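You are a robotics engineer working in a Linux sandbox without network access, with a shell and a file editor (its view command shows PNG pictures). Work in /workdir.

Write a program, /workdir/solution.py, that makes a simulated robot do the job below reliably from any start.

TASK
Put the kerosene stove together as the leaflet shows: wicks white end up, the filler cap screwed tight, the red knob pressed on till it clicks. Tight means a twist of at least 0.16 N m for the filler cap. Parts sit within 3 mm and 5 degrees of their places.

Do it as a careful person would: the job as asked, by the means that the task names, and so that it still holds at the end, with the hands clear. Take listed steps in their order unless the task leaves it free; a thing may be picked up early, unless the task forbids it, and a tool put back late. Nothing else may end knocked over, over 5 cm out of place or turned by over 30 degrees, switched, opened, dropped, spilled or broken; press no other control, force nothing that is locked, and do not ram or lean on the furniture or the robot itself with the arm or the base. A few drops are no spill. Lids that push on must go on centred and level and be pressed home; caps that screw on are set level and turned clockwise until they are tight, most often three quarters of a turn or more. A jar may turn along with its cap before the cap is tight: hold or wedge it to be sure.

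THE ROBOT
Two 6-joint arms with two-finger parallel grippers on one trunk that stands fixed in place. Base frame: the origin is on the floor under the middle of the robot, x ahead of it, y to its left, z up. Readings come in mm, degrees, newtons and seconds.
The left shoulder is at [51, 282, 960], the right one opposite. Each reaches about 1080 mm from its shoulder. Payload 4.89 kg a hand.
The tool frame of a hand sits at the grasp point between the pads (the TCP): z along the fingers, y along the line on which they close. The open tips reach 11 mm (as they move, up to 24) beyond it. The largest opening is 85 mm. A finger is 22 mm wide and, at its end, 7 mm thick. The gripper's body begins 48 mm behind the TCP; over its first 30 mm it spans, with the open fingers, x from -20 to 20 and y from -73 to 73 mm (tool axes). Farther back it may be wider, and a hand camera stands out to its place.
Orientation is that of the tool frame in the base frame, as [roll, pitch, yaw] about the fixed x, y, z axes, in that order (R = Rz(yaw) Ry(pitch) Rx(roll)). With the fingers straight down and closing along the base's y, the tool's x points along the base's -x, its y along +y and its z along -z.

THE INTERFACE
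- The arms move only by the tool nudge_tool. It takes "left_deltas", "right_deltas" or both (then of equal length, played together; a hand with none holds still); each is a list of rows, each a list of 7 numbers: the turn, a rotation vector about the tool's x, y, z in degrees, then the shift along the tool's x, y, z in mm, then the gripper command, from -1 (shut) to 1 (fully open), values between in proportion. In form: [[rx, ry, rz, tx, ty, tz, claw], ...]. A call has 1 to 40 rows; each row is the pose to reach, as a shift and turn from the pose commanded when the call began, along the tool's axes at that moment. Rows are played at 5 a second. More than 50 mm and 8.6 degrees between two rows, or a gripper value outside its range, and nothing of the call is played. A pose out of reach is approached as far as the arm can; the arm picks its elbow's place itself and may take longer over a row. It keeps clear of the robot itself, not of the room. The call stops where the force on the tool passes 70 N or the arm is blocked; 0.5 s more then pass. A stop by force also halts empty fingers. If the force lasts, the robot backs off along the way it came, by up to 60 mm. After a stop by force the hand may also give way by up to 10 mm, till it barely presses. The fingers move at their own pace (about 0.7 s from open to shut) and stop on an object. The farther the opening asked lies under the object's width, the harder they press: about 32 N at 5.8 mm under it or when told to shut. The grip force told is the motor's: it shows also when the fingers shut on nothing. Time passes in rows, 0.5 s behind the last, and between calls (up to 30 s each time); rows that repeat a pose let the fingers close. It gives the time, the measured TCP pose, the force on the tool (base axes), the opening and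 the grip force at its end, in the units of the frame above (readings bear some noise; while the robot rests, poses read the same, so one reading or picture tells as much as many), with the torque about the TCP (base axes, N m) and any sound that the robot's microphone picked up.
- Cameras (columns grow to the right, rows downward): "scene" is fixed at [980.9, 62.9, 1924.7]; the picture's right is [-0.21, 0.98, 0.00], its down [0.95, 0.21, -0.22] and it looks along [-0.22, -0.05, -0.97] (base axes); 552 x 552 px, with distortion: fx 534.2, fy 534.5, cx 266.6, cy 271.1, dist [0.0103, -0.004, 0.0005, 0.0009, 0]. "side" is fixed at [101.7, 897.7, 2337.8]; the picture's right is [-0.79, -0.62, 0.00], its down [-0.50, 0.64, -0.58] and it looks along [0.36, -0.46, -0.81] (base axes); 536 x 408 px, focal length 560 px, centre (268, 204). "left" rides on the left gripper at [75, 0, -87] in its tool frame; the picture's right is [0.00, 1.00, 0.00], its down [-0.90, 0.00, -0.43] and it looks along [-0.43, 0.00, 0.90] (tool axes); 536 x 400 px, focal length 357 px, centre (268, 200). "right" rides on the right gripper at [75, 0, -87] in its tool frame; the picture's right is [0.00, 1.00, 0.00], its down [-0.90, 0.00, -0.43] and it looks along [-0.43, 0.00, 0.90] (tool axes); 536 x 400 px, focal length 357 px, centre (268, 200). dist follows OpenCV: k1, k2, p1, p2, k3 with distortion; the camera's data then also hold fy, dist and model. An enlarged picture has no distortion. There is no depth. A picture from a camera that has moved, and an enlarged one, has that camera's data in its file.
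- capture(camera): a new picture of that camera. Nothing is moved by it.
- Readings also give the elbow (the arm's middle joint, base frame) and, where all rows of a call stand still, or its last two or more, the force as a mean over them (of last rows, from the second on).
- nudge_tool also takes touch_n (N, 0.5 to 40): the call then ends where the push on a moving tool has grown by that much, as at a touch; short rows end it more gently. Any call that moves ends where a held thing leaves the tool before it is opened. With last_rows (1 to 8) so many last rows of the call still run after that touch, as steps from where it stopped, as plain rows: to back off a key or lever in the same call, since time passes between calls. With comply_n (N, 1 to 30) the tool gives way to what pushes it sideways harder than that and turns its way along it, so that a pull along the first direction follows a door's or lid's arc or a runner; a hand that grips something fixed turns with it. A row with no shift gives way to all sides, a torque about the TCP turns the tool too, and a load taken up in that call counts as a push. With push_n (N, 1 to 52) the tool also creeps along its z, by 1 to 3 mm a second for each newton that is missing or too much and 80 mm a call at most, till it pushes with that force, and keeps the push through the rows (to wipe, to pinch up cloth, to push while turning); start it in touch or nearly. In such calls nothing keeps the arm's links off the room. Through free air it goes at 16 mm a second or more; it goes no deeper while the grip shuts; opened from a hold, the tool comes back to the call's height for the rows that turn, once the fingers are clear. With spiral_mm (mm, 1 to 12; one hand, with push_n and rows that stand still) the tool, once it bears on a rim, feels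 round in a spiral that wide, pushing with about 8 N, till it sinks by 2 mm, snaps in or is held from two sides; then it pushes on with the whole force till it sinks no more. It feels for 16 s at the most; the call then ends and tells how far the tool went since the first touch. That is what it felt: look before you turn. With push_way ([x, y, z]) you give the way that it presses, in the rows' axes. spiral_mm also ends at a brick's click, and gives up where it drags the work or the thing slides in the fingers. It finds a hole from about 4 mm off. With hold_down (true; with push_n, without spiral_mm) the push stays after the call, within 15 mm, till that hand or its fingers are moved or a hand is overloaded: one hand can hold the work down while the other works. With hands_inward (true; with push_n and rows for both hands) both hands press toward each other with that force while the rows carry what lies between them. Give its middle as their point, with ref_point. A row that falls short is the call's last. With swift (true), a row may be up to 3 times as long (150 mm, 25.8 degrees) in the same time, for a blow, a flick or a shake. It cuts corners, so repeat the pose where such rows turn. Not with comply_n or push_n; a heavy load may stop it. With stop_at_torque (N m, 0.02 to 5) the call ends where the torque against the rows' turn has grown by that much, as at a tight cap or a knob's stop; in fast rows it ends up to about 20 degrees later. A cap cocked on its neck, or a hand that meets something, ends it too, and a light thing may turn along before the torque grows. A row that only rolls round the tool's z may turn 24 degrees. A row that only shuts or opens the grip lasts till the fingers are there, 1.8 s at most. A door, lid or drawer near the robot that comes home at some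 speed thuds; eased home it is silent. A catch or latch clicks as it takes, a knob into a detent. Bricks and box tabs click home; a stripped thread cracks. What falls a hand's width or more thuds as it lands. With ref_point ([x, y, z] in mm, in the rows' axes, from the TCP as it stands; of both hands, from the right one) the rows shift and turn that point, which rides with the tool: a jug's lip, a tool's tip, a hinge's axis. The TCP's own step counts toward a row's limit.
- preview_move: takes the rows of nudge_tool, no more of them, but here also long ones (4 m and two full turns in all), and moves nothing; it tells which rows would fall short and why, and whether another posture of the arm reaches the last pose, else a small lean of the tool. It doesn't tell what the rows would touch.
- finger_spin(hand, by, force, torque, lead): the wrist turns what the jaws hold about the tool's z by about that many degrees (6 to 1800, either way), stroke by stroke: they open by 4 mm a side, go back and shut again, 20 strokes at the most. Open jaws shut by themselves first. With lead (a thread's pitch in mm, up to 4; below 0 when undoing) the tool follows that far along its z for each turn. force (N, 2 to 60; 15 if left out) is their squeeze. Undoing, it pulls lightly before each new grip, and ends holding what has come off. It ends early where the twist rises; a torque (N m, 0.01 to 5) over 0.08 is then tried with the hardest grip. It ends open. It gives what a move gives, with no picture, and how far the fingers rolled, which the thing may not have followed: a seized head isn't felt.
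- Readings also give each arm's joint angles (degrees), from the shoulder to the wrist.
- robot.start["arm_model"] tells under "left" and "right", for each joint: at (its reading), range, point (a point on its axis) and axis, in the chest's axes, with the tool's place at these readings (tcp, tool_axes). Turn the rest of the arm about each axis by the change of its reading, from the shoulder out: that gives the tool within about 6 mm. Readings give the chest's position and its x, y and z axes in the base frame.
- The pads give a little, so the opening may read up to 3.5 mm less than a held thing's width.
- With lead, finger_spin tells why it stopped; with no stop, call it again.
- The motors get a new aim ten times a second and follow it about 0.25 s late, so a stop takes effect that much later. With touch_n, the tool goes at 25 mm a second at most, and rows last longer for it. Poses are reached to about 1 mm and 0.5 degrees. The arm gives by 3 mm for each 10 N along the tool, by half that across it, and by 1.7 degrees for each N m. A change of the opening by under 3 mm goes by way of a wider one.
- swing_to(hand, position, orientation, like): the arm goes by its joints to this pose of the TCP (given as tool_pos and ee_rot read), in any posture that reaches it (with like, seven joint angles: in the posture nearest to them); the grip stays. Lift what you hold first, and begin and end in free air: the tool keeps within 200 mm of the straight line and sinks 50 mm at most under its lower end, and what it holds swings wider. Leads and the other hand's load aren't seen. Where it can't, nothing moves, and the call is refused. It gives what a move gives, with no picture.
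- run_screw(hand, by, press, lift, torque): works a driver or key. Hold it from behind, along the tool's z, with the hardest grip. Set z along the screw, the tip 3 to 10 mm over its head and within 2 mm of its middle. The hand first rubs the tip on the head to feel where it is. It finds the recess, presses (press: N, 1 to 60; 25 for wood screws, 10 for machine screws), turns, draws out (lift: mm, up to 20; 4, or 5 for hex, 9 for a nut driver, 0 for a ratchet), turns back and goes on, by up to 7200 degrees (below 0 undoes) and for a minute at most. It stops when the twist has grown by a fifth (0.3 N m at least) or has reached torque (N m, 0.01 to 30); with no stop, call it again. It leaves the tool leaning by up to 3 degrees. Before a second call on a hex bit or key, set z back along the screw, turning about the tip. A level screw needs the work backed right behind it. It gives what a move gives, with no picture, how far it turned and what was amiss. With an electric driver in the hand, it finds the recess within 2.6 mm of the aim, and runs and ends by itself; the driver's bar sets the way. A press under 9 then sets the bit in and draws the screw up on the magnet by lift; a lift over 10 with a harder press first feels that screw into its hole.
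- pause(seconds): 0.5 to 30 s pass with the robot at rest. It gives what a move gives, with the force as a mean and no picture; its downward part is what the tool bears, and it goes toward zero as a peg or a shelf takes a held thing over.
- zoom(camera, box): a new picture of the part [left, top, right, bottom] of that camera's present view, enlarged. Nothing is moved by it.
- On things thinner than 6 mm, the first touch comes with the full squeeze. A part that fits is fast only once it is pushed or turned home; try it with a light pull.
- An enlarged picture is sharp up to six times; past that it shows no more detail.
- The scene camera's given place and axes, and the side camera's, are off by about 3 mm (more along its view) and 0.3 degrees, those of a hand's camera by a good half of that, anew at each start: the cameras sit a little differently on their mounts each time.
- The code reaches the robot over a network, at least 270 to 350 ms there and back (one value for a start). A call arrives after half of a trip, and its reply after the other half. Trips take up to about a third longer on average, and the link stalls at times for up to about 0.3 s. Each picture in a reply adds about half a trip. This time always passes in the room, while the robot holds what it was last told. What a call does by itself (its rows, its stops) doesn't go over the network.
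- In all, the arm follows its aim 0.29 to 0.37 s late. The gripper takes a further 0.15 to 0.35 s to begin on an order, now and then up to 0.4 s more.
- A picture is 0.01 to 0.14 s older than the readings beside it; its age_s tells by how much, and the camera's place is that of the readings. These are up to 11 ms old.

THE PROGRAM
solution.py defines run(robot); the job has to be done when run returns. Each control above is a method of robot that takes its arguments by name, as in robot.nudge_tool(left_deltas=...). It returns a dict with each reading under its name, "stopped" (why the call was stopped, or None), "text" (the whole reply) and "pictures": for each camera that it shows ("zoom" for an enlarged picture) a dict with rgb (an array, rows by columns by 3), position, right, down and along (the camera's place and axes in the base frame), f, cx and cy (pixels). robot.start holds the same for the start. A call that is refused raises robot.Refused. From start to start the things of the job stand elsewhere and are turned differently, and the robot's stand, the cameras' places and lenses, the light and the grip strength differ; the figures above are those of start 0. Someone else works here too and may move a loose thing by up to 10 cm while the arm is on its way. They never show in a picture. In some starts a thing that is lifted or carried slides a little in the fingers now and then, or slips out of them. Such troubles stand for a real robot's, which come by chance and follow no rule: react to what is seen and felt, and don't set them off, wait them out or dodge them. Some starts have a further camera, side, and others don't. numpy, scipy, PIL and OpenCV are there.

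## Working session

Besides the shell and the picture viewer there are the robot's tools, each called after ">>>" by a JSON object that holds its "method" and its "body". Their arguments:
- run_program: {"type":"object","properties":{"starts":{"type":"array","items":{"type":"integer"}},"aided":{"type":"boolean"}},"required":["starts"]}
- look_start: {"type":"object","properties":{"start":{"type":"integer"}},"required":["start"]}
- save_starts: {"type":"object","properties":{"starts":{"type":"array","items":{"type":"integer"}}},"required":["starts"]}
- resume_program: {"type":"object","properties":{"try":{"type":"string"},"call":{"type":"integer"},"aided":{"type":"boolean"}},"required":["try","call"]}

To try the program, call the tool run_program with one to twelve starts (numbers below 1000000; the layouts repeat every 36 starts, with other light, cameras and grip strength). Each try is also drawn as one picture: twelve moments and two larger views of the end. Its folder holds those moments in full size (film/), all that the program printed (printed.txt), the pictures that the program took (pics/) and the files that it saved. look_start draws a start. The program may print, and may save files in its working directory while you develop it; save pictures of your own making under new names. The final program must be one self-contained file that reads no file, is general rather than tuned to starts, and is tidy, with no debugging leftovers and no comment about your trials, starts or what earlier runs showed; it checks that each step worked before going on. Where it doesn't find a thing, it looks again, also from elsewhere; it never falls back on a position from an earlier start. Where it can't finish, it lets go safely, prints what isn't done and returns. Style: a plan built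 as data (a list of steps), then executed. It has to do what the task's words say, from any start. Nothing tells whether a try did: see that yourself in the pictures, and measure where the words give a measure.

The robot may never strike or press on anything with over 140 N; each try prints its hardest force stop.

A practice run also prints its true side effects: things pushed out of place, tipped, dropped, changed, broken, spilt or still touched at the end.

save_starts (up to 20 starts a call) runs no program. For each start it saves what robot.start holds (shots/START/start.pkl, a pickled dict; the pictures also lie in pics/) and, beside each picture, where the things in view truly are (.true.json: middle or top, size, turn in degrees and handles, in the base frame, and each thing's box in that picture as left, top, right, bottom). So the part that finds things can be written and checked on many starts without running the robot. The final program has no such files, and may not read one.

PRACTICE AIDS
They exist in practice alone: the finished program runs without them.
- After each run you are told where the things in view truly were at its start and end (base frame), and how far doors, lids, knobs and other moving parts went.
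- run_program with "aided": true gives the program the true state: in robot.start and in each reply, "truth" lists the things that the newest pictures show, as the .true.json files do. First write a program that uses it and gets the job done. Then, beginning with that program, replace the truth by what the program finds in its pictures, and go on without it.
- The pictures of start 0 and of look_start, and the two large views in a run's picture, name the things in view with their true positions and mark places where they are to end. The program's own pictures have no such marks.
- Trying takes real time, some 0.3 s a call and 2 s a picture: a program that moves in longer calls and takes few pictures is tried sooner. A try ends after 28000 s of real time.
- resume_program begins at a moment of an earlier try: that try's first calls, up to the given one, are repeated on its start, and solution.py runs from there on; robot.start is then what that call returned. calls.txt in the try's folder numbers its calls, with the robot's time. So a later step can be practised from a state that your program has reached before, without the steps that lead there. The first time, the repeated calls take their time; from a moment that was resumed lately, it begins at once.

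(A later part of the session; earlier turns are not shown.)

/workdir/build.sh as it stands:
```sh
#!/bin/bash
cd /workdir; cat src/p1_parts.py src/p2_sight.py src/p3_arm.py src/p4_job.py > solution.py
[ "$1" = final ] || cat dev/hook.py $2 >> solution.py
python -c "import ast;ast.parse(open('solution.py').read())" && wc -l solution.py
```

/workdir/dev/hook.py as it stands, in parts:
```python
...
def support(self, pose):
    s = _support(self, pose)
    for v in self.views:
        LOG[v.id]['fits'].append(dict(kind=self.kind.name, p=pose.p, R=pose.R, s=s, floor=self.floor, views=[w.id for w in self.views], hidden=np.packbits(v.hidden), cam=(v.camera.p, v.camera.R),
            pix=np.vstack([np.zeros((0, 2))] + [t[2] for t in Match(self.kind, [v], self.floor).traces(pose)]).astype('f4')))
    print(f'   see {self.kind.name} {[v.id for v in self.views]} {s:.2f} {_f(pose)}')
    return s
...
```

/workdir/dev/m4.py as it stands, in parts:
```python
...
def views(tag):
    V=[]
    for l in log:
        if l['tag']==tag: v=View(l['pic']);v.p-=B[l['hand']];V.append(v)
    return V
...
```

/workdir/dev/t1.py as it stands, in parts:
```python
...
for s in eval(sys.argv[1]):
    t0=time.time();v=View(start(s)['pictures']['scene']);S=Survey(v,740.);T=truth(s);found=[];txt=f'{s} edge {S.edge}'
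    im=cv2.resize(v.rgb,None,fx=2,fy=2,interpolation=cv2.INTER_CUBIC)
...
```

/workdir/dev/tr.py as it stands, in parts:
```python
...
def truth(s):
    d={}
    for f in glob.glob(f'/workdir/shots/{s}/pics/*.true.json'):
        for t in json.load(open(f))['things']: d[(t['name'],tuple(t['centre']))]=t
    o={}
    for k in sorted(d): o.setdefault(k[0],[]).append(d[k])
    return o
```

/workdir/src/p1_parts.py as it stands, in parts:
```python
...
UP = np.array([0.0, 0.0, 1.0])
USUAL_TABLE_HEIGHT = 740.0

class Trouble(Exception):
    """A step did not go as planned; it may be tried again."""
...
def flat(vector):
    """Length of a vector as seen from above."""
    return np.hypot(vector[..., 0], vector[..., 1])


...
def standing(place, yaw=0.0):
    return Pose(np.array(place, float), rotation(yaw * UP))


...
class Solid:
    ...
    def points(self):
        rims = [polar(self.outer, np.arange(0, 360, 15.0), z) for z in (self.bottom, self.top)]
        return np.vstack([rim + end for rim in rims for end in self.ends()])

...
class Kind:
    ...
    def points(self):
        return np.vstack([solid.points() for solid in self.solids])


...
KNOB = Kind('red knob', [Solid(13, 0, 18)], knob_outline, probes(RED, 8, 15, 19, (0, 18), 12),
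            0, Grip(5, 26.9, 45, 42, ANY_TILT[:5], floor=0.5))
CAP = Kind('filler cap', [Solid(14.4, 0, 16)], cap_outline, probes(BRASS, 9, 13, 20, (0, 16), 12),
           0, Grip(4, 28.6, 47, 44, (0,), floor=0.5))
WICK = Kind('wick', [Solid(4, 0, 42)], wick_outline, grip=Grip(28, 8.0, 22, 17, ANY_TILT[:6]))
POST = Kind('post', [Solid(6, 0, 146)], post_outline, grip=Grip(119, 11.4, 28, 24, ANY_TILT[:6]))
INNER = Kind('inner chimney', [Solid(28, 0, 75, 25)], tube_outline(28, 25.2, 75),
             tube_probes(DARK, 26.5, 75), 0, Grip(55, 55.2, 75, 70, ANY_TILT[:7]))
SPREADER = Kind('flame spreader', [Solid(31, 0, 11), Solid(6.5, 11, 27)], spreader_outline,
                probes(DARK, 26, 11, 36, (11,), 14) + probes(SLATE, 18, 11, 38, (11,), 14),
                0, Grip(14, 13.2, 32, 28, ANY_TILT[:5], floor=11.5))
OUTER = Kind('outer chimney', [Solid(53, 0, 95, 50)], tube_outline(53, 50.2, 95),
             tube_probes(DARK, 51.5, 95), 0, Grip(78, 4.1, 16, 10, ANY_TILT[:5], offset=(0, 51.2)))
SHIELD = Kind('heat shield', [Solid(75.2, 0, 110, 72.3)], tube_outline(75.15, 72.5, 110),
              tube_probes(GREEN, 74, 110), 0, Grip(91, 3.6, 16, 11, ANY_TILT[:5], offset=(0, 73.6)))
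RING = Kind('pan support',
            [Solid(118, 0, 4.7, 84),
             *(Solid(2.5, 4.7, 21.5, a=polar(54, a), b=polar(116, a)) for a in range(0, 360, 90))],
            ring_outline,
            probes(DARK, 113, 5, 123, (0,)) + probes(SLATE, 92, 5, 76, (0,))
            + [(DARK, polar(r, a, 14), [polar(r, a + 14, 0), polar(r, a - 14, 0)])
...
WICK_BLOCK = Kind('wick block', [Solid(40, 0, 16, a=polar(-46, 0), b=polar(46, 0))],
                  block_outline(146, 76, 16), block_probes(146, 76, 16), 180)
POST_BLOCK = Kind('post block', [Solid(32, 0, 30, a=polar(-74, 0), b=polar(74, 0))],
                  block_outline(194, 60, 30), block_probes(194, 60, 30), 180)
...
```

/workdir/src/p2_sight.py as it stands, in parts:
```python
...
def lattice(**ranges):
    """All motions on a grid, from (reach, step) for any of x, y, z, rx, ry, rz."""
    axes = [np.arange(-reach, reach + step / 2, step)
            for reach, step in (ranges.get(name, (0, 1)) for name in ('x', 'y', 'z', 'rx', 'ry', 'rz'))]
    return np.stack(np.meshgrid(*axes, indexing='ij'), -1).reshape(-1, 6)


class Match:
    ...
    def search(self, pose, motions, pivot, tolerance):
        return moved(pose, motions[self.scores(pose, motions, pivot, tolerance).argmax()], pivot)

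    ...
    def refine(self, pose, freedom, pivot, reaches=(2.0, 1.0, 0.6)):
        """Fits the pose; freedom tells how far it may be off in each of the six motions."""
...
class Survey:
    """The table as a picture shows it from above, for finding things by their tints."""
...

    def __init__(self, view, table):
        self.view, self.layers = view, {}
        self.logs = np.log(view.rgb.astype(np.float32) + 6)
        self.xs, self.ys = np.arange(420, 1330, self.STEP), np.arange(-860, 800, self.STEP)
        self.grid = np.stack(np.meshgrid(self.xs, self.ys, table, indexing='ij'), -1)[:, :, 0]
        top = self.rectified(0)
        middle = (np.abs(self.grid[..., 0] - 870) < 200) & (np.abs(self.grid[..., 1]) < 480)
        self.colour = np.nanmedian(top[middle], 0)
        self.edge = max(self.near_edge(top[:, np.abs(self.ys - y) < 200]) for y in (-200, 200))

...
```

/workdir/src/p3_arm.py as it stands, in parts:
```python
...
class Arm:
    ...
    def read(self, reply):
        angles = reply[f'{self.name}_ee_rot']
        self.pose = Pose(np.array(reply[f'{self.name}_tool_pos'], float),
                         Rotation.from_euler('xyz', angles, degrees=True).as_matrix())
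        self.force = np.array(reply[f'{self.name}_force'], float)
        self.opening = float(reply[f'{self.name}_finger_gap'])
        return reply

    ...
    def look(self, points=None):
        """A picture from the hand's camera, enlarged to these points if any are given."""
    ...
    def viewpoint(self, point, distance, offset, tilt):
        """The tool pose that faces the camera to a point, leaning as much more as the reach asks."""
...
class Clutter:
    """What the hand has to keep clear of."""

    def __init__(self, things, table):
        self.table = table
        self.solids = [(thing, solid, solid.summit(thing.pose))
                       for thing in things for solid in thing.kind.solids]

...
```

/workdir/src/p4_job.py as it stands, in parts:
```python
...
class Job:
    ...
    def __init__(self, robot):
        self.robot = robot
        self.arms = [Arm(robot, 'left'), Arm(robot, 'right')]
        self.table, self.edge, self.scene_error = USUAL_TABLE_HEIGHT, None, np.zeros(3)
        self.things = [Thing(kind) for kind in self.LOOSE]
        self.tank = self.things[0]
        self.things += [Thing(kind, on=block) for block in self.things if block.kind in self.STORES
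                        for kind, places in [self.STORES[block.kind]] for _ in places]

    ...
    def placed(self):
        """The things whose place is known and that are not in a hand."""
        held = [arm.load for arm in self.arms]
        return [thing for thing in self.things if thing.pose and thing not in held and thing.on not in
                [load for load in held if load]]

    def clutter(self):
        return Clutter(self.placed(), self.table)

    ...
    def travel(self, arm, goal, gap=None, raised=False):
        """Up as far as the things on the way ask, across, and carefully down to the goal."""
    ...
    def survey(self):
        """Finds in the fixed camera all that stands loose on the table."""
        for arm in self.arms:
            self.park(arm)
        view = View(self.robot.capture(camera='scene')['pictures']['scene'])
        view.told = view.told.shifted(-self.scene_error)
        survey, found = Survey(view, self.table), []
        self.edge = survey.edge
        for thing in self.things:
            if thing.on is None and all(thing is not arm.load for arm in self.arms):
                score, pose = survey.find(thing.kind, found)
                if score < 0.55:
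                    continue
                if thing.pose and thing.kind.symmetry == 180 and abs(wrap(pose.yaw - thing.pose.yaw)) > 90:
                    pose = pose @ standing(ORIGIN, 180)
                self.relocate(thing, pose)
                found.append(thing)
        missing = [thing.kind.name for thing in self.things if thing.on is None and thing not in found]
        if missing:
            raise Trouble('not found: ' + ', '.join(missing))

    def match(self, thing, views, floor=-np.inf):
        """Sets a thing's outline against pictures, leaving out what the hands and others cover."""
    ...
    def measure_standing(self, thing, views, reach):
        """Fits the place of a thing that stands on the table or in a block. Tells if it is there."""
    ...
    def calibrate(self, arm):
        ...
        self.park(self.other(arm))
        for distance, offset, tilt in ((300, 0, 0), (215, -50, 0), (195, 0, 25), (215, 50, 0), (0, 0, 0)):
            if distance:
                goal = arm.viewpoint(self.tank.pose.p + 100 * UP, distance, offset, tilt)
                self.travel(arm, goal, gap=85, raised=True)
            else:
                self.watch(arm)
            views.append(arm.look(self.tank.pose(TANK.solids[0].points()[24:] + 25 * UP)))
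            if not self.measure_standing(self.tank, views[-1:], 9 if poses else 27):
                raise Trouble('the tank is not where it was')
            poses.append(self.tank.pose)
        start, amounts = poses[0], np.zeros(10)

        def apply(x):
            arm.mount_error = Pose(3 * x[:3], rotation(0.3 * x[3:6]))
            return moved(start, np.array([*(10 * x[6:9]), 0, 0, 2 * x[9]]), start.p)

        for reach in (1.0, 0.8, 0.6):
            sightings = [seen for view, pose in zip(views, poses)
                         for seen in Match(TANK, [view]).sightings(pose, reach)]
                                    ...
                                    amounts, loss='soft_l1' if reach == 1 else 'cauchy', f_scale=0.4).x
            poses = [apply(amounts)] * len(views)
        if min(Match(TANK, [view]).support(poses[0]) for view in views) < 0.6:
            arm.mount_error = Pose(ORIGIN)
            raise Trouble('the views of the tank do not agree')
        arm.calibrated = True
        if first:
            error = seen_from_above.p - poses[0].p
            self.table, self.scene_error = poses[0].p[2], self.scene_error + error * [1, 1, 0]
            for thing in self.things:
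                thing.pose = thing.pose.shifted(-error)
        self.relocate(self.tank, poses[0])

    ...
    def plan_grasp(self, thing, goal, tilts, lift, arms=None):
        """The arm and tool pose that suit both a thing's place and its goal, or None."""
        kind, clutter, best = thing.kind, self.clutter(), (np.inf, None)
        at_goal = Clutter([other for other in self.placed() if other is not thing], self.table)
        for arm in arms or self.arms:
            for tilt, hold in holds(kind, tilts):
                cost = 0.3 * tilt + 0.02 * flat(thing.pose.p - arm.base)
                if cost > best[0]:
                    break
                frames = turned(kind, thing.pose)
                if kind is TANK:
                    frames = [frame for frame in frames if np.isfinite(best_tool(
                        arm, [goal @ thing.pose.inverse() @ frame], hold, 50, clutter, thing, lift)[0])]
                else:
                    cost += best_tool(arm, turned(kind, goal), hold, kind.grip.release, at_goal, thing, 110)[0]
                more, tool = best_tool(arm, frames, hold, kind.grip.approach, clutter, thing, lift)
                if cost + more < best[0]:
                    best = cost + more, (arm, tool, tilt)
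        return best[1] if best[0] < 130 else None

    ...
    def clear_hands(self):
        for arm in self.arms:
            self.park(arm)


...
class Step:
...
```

```bash
cd /workdir/dev; python t1.py "range(20)" 2>&1 | cut -c1-260 | tail -45; cat tr.py; python - <<'EOF'
from tr import *
T=truth(0)
for k,v in T.items(): print(k,[(x['centre'],x.get('size'),x.get('yaw')) for x in v])
EOF
```

```text
0 edge 624.0 | tank 0.90 [14 -4] 0 | heat s 0.78 [12 -2] | pan su 0.96 | wick b 0.94 | post b 0.83 | red kn 1.00 | filler 0.95 | flame  0.99 [14 -2] | outer  0.81 [12  0] | inner  0.84 [13 -1] 6.9s
1 edge 652.0 | tank 0.90 [-7  0] 0 | heat s 0.84 [-8  2] | pan su 0.95 | wick b 0.95 | post b 0.87 | red kn 1.00 | filler 0.99 | flame  0.98 [-10   5] | outer  0.86 [-11   2] | inner  0.81 [-11   3] 5.3s
2 edge 658.0 | tank 0.90 [-2  3] 1 | heat s 0.83 [0 6] | pan su 0.87 | wick b 0.95 | post b 0.82 | red kn 0.98 | filler 1.00 | flame  0.95 [-1  6] | outer  0.85 [0 6] | inner  0.77 [0 6] 4.7s
3 edge 618.0 | tank 0.90 [ 7 -1] 1 | heat s 0.84 [8 0] | pan su 0.94 | wick b 0.81 | post b 0.80 | red kn 1.00 | filler 0.93 | flame  0.97 [7 0] | outer  0.85 [8 0] | inner  0.81 [8 0] 5.1s
4 edge 620.0 | tank 0.89 [ 7 -5] 2 | heat s 0.87 [ 5 -5] | pan su 0.96 | wick b 0.90 | post b 0.87 | red kn 1.00 | filler 1.00 | flame  0.99 [ 6 -5] | outer  0.86 [ 5 -5] | inner  0.86 [ 5 -3] 4.9s
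5 edge 614.0 | tank 0.86 [5 2] -1 | heat s 0.91 [2 3] | pan su 0.91 | wick b 0.85 | post b 0.66 | red kn 1.00 | filler 0.75 | flame  0.83 [0 1] | outer  0.91 [1 3] | inner  0.91 [2 4] 4.4s
6 edge 660.0 | tank 0.88 [0 3] 1 | heat s 0.87 [-1  5] | pan su 0.96 | wick b 0.98 | post b 0.91 | red kn 0.96 | filler 0.96 | flame  0.98 [-1  6] | outer  0.86 [-2  6] | inner  0.88 [-2  6] 4.3s
7 edge 610.0 | tank 0.89 [0 1] 2 | heat s 0.85 [-1  3] | pan su 0.94 | wick b 0.93 | post b 0.78 | red kn 1.00 | filler 0.94 | flame  0.98 [0 4] | outer  0.88 [-2  4] | inner  0.83 [0 4] 4.5s
8 edge 608.0 | tank 0.89 [-2  1] 1 | heat s 0.84 [-1  2] | pan su 0.90 | wick b 0.77 | post b 0.82 | red kn 1.00 | filler 0.79 | flame  0.98 [-1  3] | outer  0.84 [0 4] | inner  0.85 [-3  4] 4.9s
9 edge 616.0 | tank 0.89 [ 5 -2] 1 | heat s 0.89 [ 4 -3] | pan su 0.94 | wick b 0.91 | post b 0.65 | red kn 1.00 | filler 1.00 | flame  0.98 [ 5 -4] | outer  0.82 [ 6 -2] | inner  0.53 [461 616] 4.7s
10 edge 616.0 | tank 0.90 [5 3] -1 | heat s 0.83 [5 1] | pan su 0.97 | wick b 0.90 | post b 0.79 | red kn 1.00 | filler 0.96 | flame  0.97 [5 1] | outer  0.82 [4 0] | inner  0.80 [3 2] 4.5s
11 edge 660.0 | tank 0.90 [0 0] 0 | heat s 0.83 [0 0] | pan su 0.96 | wick b 0.96 | post b 0.87 | red kn 1.00 | filler 1.00 | flame  0.99 [ 0 -1] | outer  0.86 [0 0] | inner  0.79 [1 0] 4.5s
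12 edge 606.0 | tank 0.88 [-1  6] 3 | heat s 0.82 [-4  7] | pan su 0.95 | wick b 0.92 | post b 0.82 | red kn 1.00 | filler 0.82 | flame  0.97 [-3  9] | outer  0.84 [-5  8] | inner  0.87 [-4  9] 4.5s
13 edge 608.0 | tank 0.90 [-1  0] -1 | heat s 0.89 [1 1] | pan su 0.99 | wick b 0.96 | post b 0.92 | red kn 1.00 | filler 1.00 | flame  0.98 [0 1] | outer  0.91 [0 0] | inner  0.85 [0 1] 4.4s
14 edge 656.0 | tank 0.88 [-2 -2] 2 | heat s 0.85 [-4 -1] | pan su 0.95 | wick b 0.82 | post b 0.94 | red kn 1.00 | filler 0.93 | flame  0.99 [-5 -1] | outer  0.83 [-5  0] | inner  0.81 [-5  0] 4.5s
15 edge 608.0 | tank 0.89 [ 0 -7] 1 | heat s 0.85 [ 0 -8] | pan su 0.91 | wick b 0.96 | post b 0.89 | red kn 0.95 | filler 0.95 | flame  1.00 [-1 -8] | outer  0.88 [ 1 -8] | inner  0.86 [-2 -7] 4.5s
16 edge 612.0 | tank 0.90 [ 0 -1] -2 | heat s 0.88 [ 0 -2] | pan su 0.95 | wick b 0.88 | post b 0.81 | red kn 1.00 | filler 0.93 | flame  0.97 [-1 -1] | outer  0.92 [-1 -3] | inner  0.80 [-2 -1] 4.6s
17 edge 592.0 | tank 0.90 [-19   6] 1 | heat s 0.87 [-18   9] | pan su 0.96 | wick b 0.94 | post b 0.79 | red kn 1.00 | filler 1.00 | flame  0.97 [-16   8] | outer  0.84 [-17  11] | inner  0.91 [-17   9] 4.2s
18 edge 658.0 | tank 0.89 [0 0] 2 | heat s 0.92 [-2  0] | pan su 0.94 | wick b 0.95 | post b 0.72 | red kn 1.00 | filler 0.84 | flame  0.93 [-1  0] | outer  0.88 [-2  1] | inner  0.91 [-2  0] 4.7s
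19 edge 620.0 | tank 0.88 [9 4] -2 | heat s 0.88 [8 1] | pan su 0.96 | wick b 0.87 | post b 0.73 | red kn 1.00 | filler 0.88 | flame  0.99 [9 1] | outer  0.83 [8 0] | inner  0.87 [8 2] 4.7s
import json,glob,pickle,numpy as np
def start(s): return pickle.load(open(f'/workdir/shots/{s}/start.pkl','rb'))
def truth(s):
    d={}
    for f in glob.glob(f'/workdir/shots/{s}/pics/*.true.json'):
        for t in json.load(open(f))['things']: d[(t['name'],tuple(t['centre']))]=t
    o={}
    for k in sorted(d): o.setdefault(k[0],[]).append(d[k])
    return o
flame spreader [([784.0, -260.0, 753.0], [62.0, 62.0, 27.0], -93.0)]
heat shield [([948.0, -183.0, 795.0], [151.0, 151.0, 110.0], -88.0)]
inner chimney [([788.0, -356.0, 777.0], [56.0, 56.0, 75.0], 46.0)]
outer chimney [([955.0, -352.0, 787.0], [106.0, 106.0, 95.0], -153.0)]
stove post [([670.0, 342.0, 818.0], [12.0, 12.0, 146.0], -93.0), ([672.0, 388.0, 818.0], [12.0, 12.0, 146.0], -93.0), ([674.0, 434.0, 818.0], [12.0, 12.0, 146.0], -93.0)]
stove tank [([841.0, 45.0, 794.0], [248.0, 248.0, 108.0], -93.0)]
wick [([653.0, -288.0, 766.0], [8.0, 8.0, 42.0], -93.0), ([655.0, -253.0, 766.0], [8.0, 8.0, 42.0], -93.0), ([657.0, -217.0, 766.0], [8.0, 8.0, 42.0], -93.0), ([658.0, -181.0, 766.0], [8.0, 8.0, 42.0], -93.0), ([691.0, -290.0, 766.0], [8.0, 8.0, 42.0], -93.0), ([693.0, -254.0, 766.0], [8.0, 8.0, 42.0], -93.0), ([695.0, -218.0, 766.0], [8.0, 8.0, 42.0], -93.0), ([696.0, -182.0, 766.0], [8.0, 8.0, 42.0], -93.0)]
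```

```bash
cd /workdir; python - <<'EOF'
import re
s=open('src/p4_job.py').read()
old=s[s.index("            if not self.measure_standing(self.tank, views[-1:], 9 if poses else 27):"):s.index("        start, amounts = poses[0], np.zeros(10)")]
new='''            match, pose = self.match(self.tank, views[-1:]), (poses or [self.tank.pose])[-1]
            reach = 9 if poses else 27
            pose = match.search(pose, lattice(x=(reach, 1.5), y=(reach, 1.5), rz=(4, 1)), pose.p, 1.0)
            poses.append(match.refine(pose, (3, 3, 3, 0.5, 0.5, 2), pose.p + 100 * UP))
            if match.support(poses[-1]) < 0.5:
                raise Trouble('the tank is not where it was')
'''
s=s.replace(old,new)
s=s.replace("start, amounts = poses[0], np.zeros(10)","start, amounts = standing(poses[0].p, poses[0].yaw), np.zeros(10)")
open('src/p4_job.py','w').write(s)
EOF
./build.sh
```

```text
1342 solution.py
```

>>> {"method": "run_program", "body": {"starts": [0]}}

```text
start 0: the program ran to its end; ended at 69 s after 26 calls; force stops 0; side effects: none; picture: runs/015_start0/film.png
truly, at the start (base frame, mm): stove tank middle [841.0, 45.0, 794.0], turned -93.0 degrees; wick middle [658.0, -181.0, 766.0], turned -93.0 degrees; wick middle [657.0, -217.0, 766.0], turned -93.0 degrees; wick middle [655.0, -253.0, 766.0], turned -93.0 degrees; wick middle [653.0, -288.0, 766.0], turned -93.0 degrees; wick middle [696.0, -182.0, 766.0], turned -93.0 degrees; wick middle [695.0, -218.0, 766.0], turned -93.0 degrees; wick middle [693.0, -254.0, 766.0], turned -93.0 degrees; wick middle [691.0, -290.0, 766.0], turned -93.0 degrees; inner chimney middle [788.0, -356.0, 777.0], turned 46.0 degrees; outer chimney middle [955.0, -352.0, 787.0], turned -153.0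 degrees; heat shield middle [948.0, -183.0, 795.0], turned -88.0 degrees; flame spreader middle [784.0, -260.0, 753.0], turned -93.0 degrees; stove post middle [674.0, 434.0, 818.0], turned -93.0 degrees; stove post middle [672.0, 388.0, 818.0], turned -93.0 degrees; stove post middle [670.0, 342.0, 818.0], turned -93.0 degrees
truly, at the end (base frame, mm): stove tank middle [841.0, 45.0, 794.0], turned -93.0 degrees; wick middle [658.0, -181.0, 766.0], turned -93.0 degrees; wick middle [657.0, -217.0, 766.0], turned -93.0 degrees; wick middle [655.0, -253.0, 766.0], turned -93.0 degrees; wick middle [653.0, -288.0, 766.0], turned -93.0 degrees; wick middle [696.0, -182.0, 766.0], turned -93.0 degrees; wick middle [695.0, -218.0, 766.0], turned -93.0 degrees; wick middle [693.0, -254.0, 766.0], turned -93.0 degrees; wick middle [691.0, -290.0, 766.0], turned -93.0 degrees; inner chimney middle [788.0, -356.0, 777.0], turned 46.0 degrees; outer chimney middle [955.0, -352.0, 787.0], turned -153.0 degrees; heat shield middle [948.0, -183.0, 795.0], turned -88.0 degrees; flame spreader middle [784.0, -260.0, 753.0], turned -93.0 degrees; stove post middle [674.0, 434.0, 818.0], turned -93.0 degrees; stove post middle [672.0, 388.0, 818.0], turned -93.0 degrees; stove post middle [670.0, 342.0, 818.0], turned -93.0 degrees
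4 -1.   0.3] gap 85.4  
   see tank [2] 0.89 [841.0 44.5 739.3 lean 0.2 yaw 176.7]
   .l t26 rows 10 [814.7  63.1 916.4] e[ 0.7  0.8 -0.5] F[-0.5 -0.3  0.1] gap 85.4  
   see tank [3] 0.86 [841.9 44.4 739.5 lean 0.2 yaw 176.7]
   .l t30 rows 10 [838.1  36.5 947.2] e[-1.2  1.1  0.2] F[-0.2  0.  -0.7] gap 85.4  
   see tank [4] 0.91 [841.8 45.4 739.5 lean 0.1 yaw 176.8]
   .l t35 rows 14 [ 718.4  277.4 1093.1] e[-0.2 -2.1  0.1] F[ 0.4  0.2 -0.3] gap 85.4  
   see tank [5] 0.85 [842.0 43.5 739.4 lean 0.2 yaw 176.8]
   see tank [1] 0.92 [841.0 45.3 739.2 lean 0.0 yaw 176.7]
   see tank [2] 0.86 [841.0 45.3 739.2 lean 0.0 yaw 176.7]
   see tank [3] 0.84 [841.0 45.3 739.2 lean 0.0 yaw 176.7]
   see tank [4] 0.90 [841.0 45.3 739.2 lean 0.0 yaw 176.7]
   see tank [5] 0.83 [841.0 45.3 739.2 lean 0.0 yaw 176.7]
  CAL left [ 1.  -1.   0.6] [ 0.7 -0.7 -0.3] [0.06, -0.09, -0.01] [841.0 45.3 739.2 lean 0.0 yaw 176.7] scene [14.3 -2.6  0. ]
== calibrate the hand cameras (26s real)
   .l t39 rows 12 [ 399.2  329.4 1039.9] e[-0.8 -0.6 -0.1] F[0.9 0.  0.6] gap 85.4  
   .r t43 rows 14 [ 780.9    9.8 1018.1] e[0.  0.4 0.6] F[-0.1 -0.6 -0.8] gap 85.2  
   see tank [6] 0.93 [838.3 44.6 742.9 lean 0.2 yaw 176.7]
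   .r t52 rows 9 [814.4  53.8 943.3] e[-1.2 -0.3 -1. ] F[-0.4 -0.2  0.8] gap 85.2  
   see tank [7] 0.87 [838.7 46.7 742.8 lean 0.1 yaw 176.7]
   .r t56 rows 10 [801.   22.1 915.9] e[-0.7  0.3 -0.1] F[ 0.6  0.2 -0.1] gap 85.2  
   see tank [8] 0.85 [838.0 44.2 741.6 lean 0.2 yaw 176.8]
   .r t60 rows 10 [837.2  18.6 943.5] e[ 0.5 -0.2 -0.8] F[-0.1  0.8 -0.4] gap 85.2  
   see tank [9] 0.91 [840.2 42.4 743.0 lean 0.1 yaw 176.6]
   .r t64 rows 9 [ 703.4 -191.8 1092.9] e[-0.9 -0.3  0.8] F[ 0.3 -0.1 -0.6] gap 85.2  
   see tank [10] 0.87 [838.3 43.5 740.8 lean 0.2 yaw 176.8]
   see tank [6] 0.91 [841.2 45.4 740.3 lean 0.0 yaw 176.6]
   see tank [7] 0.89 [841.2 45.4 740.3 lean 0.0 yaw 176.6]
   see tank [8] 0.85 [841.2 45.4 740.3 lean 0.0 yaw 176.6]
   see tank [9] 0.89 [841.2 45.4 740.3 lean 0.0 yaw 176.6]
   see tank [10] 0.87 [841.2 45.4 740.3 lean 0.0 yaw 176.6]
  CAL right [ 0.2 -0.1 -1.1] [0.3 1.3 3.7] [0.0, -0.19, -0.03] [841.2 45.4 740.3 lean 0.0 yaw 176.6] scene [14.3 -2.6  0. ]
== press the red knob on (44s real)
   .r t68 rows 13 [ 698.4 -428.9  804.9] e[-1.8  0.3 -1.3] F[ 0.  -0.8  0.2] gap 45.4  
   see red knob [11] 0.47 [701.9 -429.1 739.2 lean 0.0 yaw 0.0]
Not done: press the red knob on (the red knob is not where it was).
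END 47s real, 12 pictures, 14 moves
```

```bash
cd /workdir; python dev/lv.py 15 "[11]" 1 2.5
```

```text
(1000, 1340, 3)
```

View /tmp/v.png

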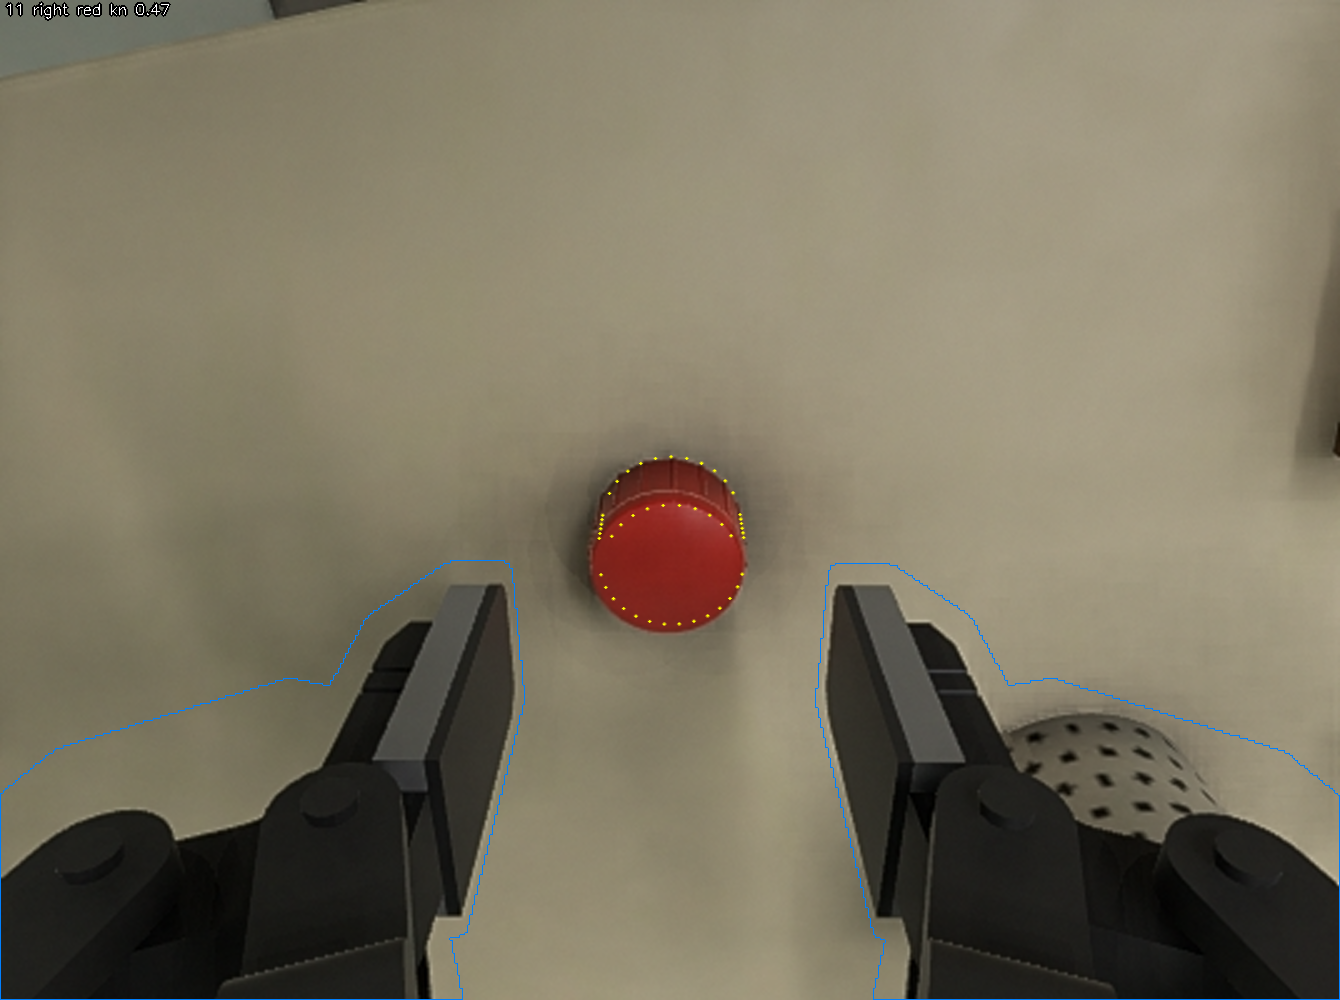

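```bash
cd /workdir; python - <<'EOF'
s=open('src/p4_job.py').read()
s=s.replace("self.table, self.edge, self.scene_error = USUAL_TABLE_HEIGHT, None, np.zeros(3)","self.edge, self.scene_error = None, np.zeros(3)")
s=s.replace("start, amounts = standing(poses[0].p, poses[0].yaw), np.zeros(10)","start, amounts = standing([*poses[0].p[:2], TABLE], poses[0].yaw), np.zeros(9)")
s=s.replace("np.array([*(10 * x[6:9]), 0, 0, 2 * x[9]])","np.array([*(10 * x[6:8]), 0, 0, 0, 2 * x[8]])")
s=s.replace("self.table, self.scene_error = poses[0].p[2], self.scene_error + error * [1, 1, 0]","self.scene_error = self.scene_error + error")
s=s.replace("Clutter(self.placed(), self.table)","Clutter(self.placed())").replace("Survey(view, self.table)","Survey(view)").replace("if other is not thing], self.table)","if other is not thing])")
open('src/p4_job.py','w').write(s)
s=open('src/p3_arm.py').read()
s=s.replace("def __init__(self, things, table):\n        self.table = table\n","def __init__(self, things):\n").replace("self.table","TABLE")
open('src/p3_arm.py','w').write(s)
s=open('src/p2_sight.py').read()
s=s.replace("def __init__(self, view, table):","def __init__(self, view):").replace("self.ys, table,","self.ys, TABLE,")
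open('src/p2_sight.py','w').write(s)
s=open('src/p1_parts.py').read()
s=s.replace("USUAL_TABLE_HEIGHT = 740.0","TABLE = 740.0       # height of the table top")
open('src/p1_parts.py','w').write(s)
EOF
sed -i 's/Survey(v,740.)/Survey(v)/' dev/t1.py; grep -n "table" src/*.py dev/dry.py | grep -v '"""' | head
cat > dev/x2.py <<'EOF'
def shapes(job):
    for kind in (KNOB, CAP, SPREADER, INNER, OUTER, SHIELD, RING, WICK_BLOCK, WICK, POST_BLOCK, POST):
        t = next(t for t in job.things if t.kind is kind)
        arm = min(job.arms, key=lambda a: flat(t.pose.p - a.base))
        CTX['step'] = kind.name
        d = 150 + 1.0 * max(kind.radius, kind.height / 2)
        for off, tilt in ((-45, 0), (0, 20), (50, 38)):
            job.travel(arm, arm.viewpoint(t.pose.p + kind.height / 2 * UP, d, off, tilt), gap=85, raised=True)
            v = arm.look(t.pose(kind.points()))
            job.match(t, [v]).support(t.pose)
    job.clear_hands()
PLAN = PLAN[:3] + [Step('shapes', shapes)]
EOF
./build.sh dev dev/x2.py
```

```text
src/p1_parts.py:18:TABLE = 740.0       # height of the table top
src/p1_parts.py:216:# Tints are weights on the logarithms of red, green and blue; a part stands out from the table by 1.
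src/p1_parts.py:316:    on: 'Thing' = None      # what it stands in or is fitted to, if not the table
1353 solution.py
```

>>> {"method": "run_program", "body": {"starts": [0]}}

```text
start 0: the program ran to its end; ended at 212 s after 92 calls; force stops 0; side effects: none; picture: runs/016_start0/film.png
truly, at the start (base frame, mm): stove tank middle [841.0, 45.0, 794.0], turned -93.0 degrees; wick middle [658.0, -181.0, 766.0], turned -93.0 degrees; wick middle [657.0, -217.0, 766.0], turned -93.0 degrees; wick middle [655.0, -253.0, 766.0], turned -93.0 degrees; wick middle [653.0, -288.0, 766.0], turned -93.0 degrees; wick middle [696.0, -182.0, 766.0], turned -93.0 degrees; wick middle [695.0, -218.0, 766.0], turned -93.0 degrees; wick middle [693.0, -254.0, 766.0], turned -93.0 degrees; wick middle [691.0, -290.0, 766.0], turned -93.0 degrees; inner chimney middle [788.0, -356.0, 777.0], turned 46.0 degrees; outer chimney middle [955.0, -352.0, 787.0], turned -153.0 degrees; heat shield middle [948.0, -183.0, 795.0], turned -88.0 degrees; flame spreader middle [784.0, -260.0, 753.0], turned -93.0 degrees; stove post middle [674.0, 434.0, 818.0], turned -93.0 degrees; stove post middle [672.0, 388.0, 818.0], turned -93.0 degrees; stove post middle [670.0, 342.0, 818.0], turned -93.0 degrees
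truly, at the end (base frame, mm): stove tank middle [841.0, 45.0, 794.0], turned -93.0 degrees; wick middle [658.0, -181.0, 766.0], turned -93.0 degrees; wick middle [657.0, -217.0, 766.0], turned -93.0 degrees; wick middle [655.0, -253.0, 766.0], turned -93.0 degrees; wick middle [653.0, -288.0, 766.0], turned -93.0 degrees; wick middle [696.0, -182.0, 766.0], turned -93.0 degrees; wick middle [695.0, -218.0, 766.0], turned -93.0 degrees; wick middle [693.0, -254.0, 766.0], turned -93.0 degrees; wick middle [691.0, -290.0, 766.0], turned -93.0 degrees; inner chimney middle [788.0, -356.0, 777.0], turned 46.0 degrees; outer chimney middle [955.0, -352.0, 787.0], turned -153.0 degrees; heat shield middle [948.0, -183.0, 795.0], turned -88.0 degrees; flame spreader middle [784.0, -260.0, 753.0], turned -93.0 degrees; stove post middle [674.0, 434.0, 818.0], turned -93.0 degrees; stove post middle [672.0, 388.0, 818.0], turned -93.0 degrees; stove post middle [670.0, 342.0, 818.0], turned -93.0 degrees
46.3 -182.9 740.0 lean 0.0 yaw 0.0]
   .l t149 rows 15 [846.2 374.2 905.4] e[ 0.4 -0.1 -0.7] F[ 0.6  0.1 -0.5] gap 85.4  
   see pan support [29] 0.25 [871.7 343.0 740.0 lean 0.0 yaw 0.0]
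   .l t153 rows 9 [780.4 351.  883.2] e[-0.4 -0.7  0.4] F[-0.2 -0.9  0.5] gap 85.4  
   see pan support [30] 0.17 [871.7 343.0 740.0 lean 0.0 yaw 0.0]
   .l t157 rows 11 [781.1 253.7 847.2] e[ 0.3  0.2 -0.9] F[ 0.  -0.1  0. ] gap 85.4  
   see pan support [31] 0.16 [871.7 343.0 740.0 lean 0.0 yaw 0.0]
   .r t161 rows 16 [ 652.3 -222.9  874.1] e[ 0.4 -1.2  0.1] F[-0.6  0.  -0.4] gap 85.2  
   see wick block [32] 0.12 [675.4 -234.3 740.0 lean 0.0 yaw 87.0]
   .r t165 rows 9 [ 609.5 -253.5  857.7] e[-0.7  0.5  0.4] F[ 0.4  0.1 -0.1] gap 85.2  
   see wick block [33] 0.17 [675.4 -234.3 740.0 lean 0.0 yaw 87.0]
   .r t168 rows 10 [ 636.  -324.7  831. ] e[-0.5  0.2  0.1] F[-0.2 -0.1  0.1] gap 85.2  
   see wick block [34] 0.45 [675.4 -234.3 740.0 lean 0.0 yaw 87.0]
   .r t173 rows 17 [ 692.4 -289.8  833.1] e[-0.2  0.2 -0.2] F[0.5 0.5 0.3] gap 85.2  
   see wick [35] 0.21 [691.5 -289.2 745.0 lean 0.0 yaw 87.0]
   .r t177 rows 9 [ 669.5 -293.5  829.2] e[-0.7  0.2 -0.5] F[-0.3 -0.1  0.5] gap 85.2  
   see wick [36] 0.22 [691.5 -289.2 745.0 lean 0.0 yaw 87.0]
   .r t180 rows 10 [ 672.6 -325.2  819.3] e[ 0.2 -0.4 -0.6] F[0.4 0.3 0.6] gap 85.2  
   see wick [37] 0.33 [691.5 -289.2 745.0 lean 0.0 yaw 87.0]
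   .l t186 rows 18 [652.4 386.7 915.6] e[ 0.6  1.1 -0.4] F[ 0.3  0.1 -0.6] gap 85.4  
   see post block [38] 0.08 [674.1 358.3 740.0 lean 0.0 yaw 87.0]
   .l t189 rows 10 [594.4 365.6 879.6] e[ 2.2 -0.9  1.3] F[ 0.2 -0.4 -0.5] gap 85.4  
   see post block [39] 0.27 [674.1 358.3 740.0 lean 0.0 yaw 87.0]
   .l t193 rows 10 [590.9 277.9 847.6] e[0.2 0.9 0.8] F[ 0.1 -0.3 -0.4] gap 85.4  
   see post block [40] 0.18 [674.1 358.3 740.0 lean 0.0 yaw 87.0]
   .l t198 rows 19 [658.6 308.  932. ] e[-0.5  1.  -0.3] F[-0.2  0.   0.3] gap 85.4  
   see post [41] 0.19 [670.5 289.4 745.0 lean 0.0 yaw 87.0]
   .l t201 rows 9 [613.3 302.4 917.6] e[ 0.3  0.7 -0.6] F[0.  0.  0.6] gap 85.4  
   see post [42] 0.04 [670.5 289.4 745.0 lean 0.0 yaw 87.0]
   .l t205 rows 10 [601.5 235.9 895.1] e[-0.5 -0.1  0. ] F[-0.8 -0.1  0.6] gap 85.4  
   see post [43] 0.12 [670.5 289.4 745.0 lean 0.0 yaw 87.0]
   .l t208 rows 10 [ 398.5  329.9 1037.9] e[-1.5 -0.1 -2.1] F[-0.1 -0.7  0.1] gap 85.4  
   .r t212 rows 12 [ 402.7 -330.7 1040.2] e[ 2.7 -0.7  0.2] F[0.7 0.3 0.2] gap 85.2  
END 119s real, 44 pictures, 48 moves
```

```bash
cd /workdir; grep CAL runs/016_start0/printed.txt; python dev/lv.py 16 "range(11,20)" 3 1.2 raw; cp /tmp/v.png /tmp/v1.png;  python dev/lv.py 16 "range(20,32)" 3 1.0 raw; cp /tmp/v.png /tmp/v2.png; python dev/lv.py 16 "range(32,44)" 3 1.0; cp /tmp/v.png /tmp/v3.png
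```

```text
  CAL left [ 0.9 -1.   0.5] [ 1.  -0.4 -0.8] [0.02, -0.13, 0.09] [841.2 45.4 740.0 lean 0.0 yaw 176.6] scene [14.1 -2.7  0. ]
  CAL right [ 0.1 -0.  -0.9] [0.4 1.8 3.7] [0.1, -0.23, -0.09] [841.3 45.3 740.0 lean 0.0 yaw 176.6] scene [14.1 -2.7  0. ]
(1440, 1929, 3)
(1600, 1608, 3)
(1600, 1608, 3)
```

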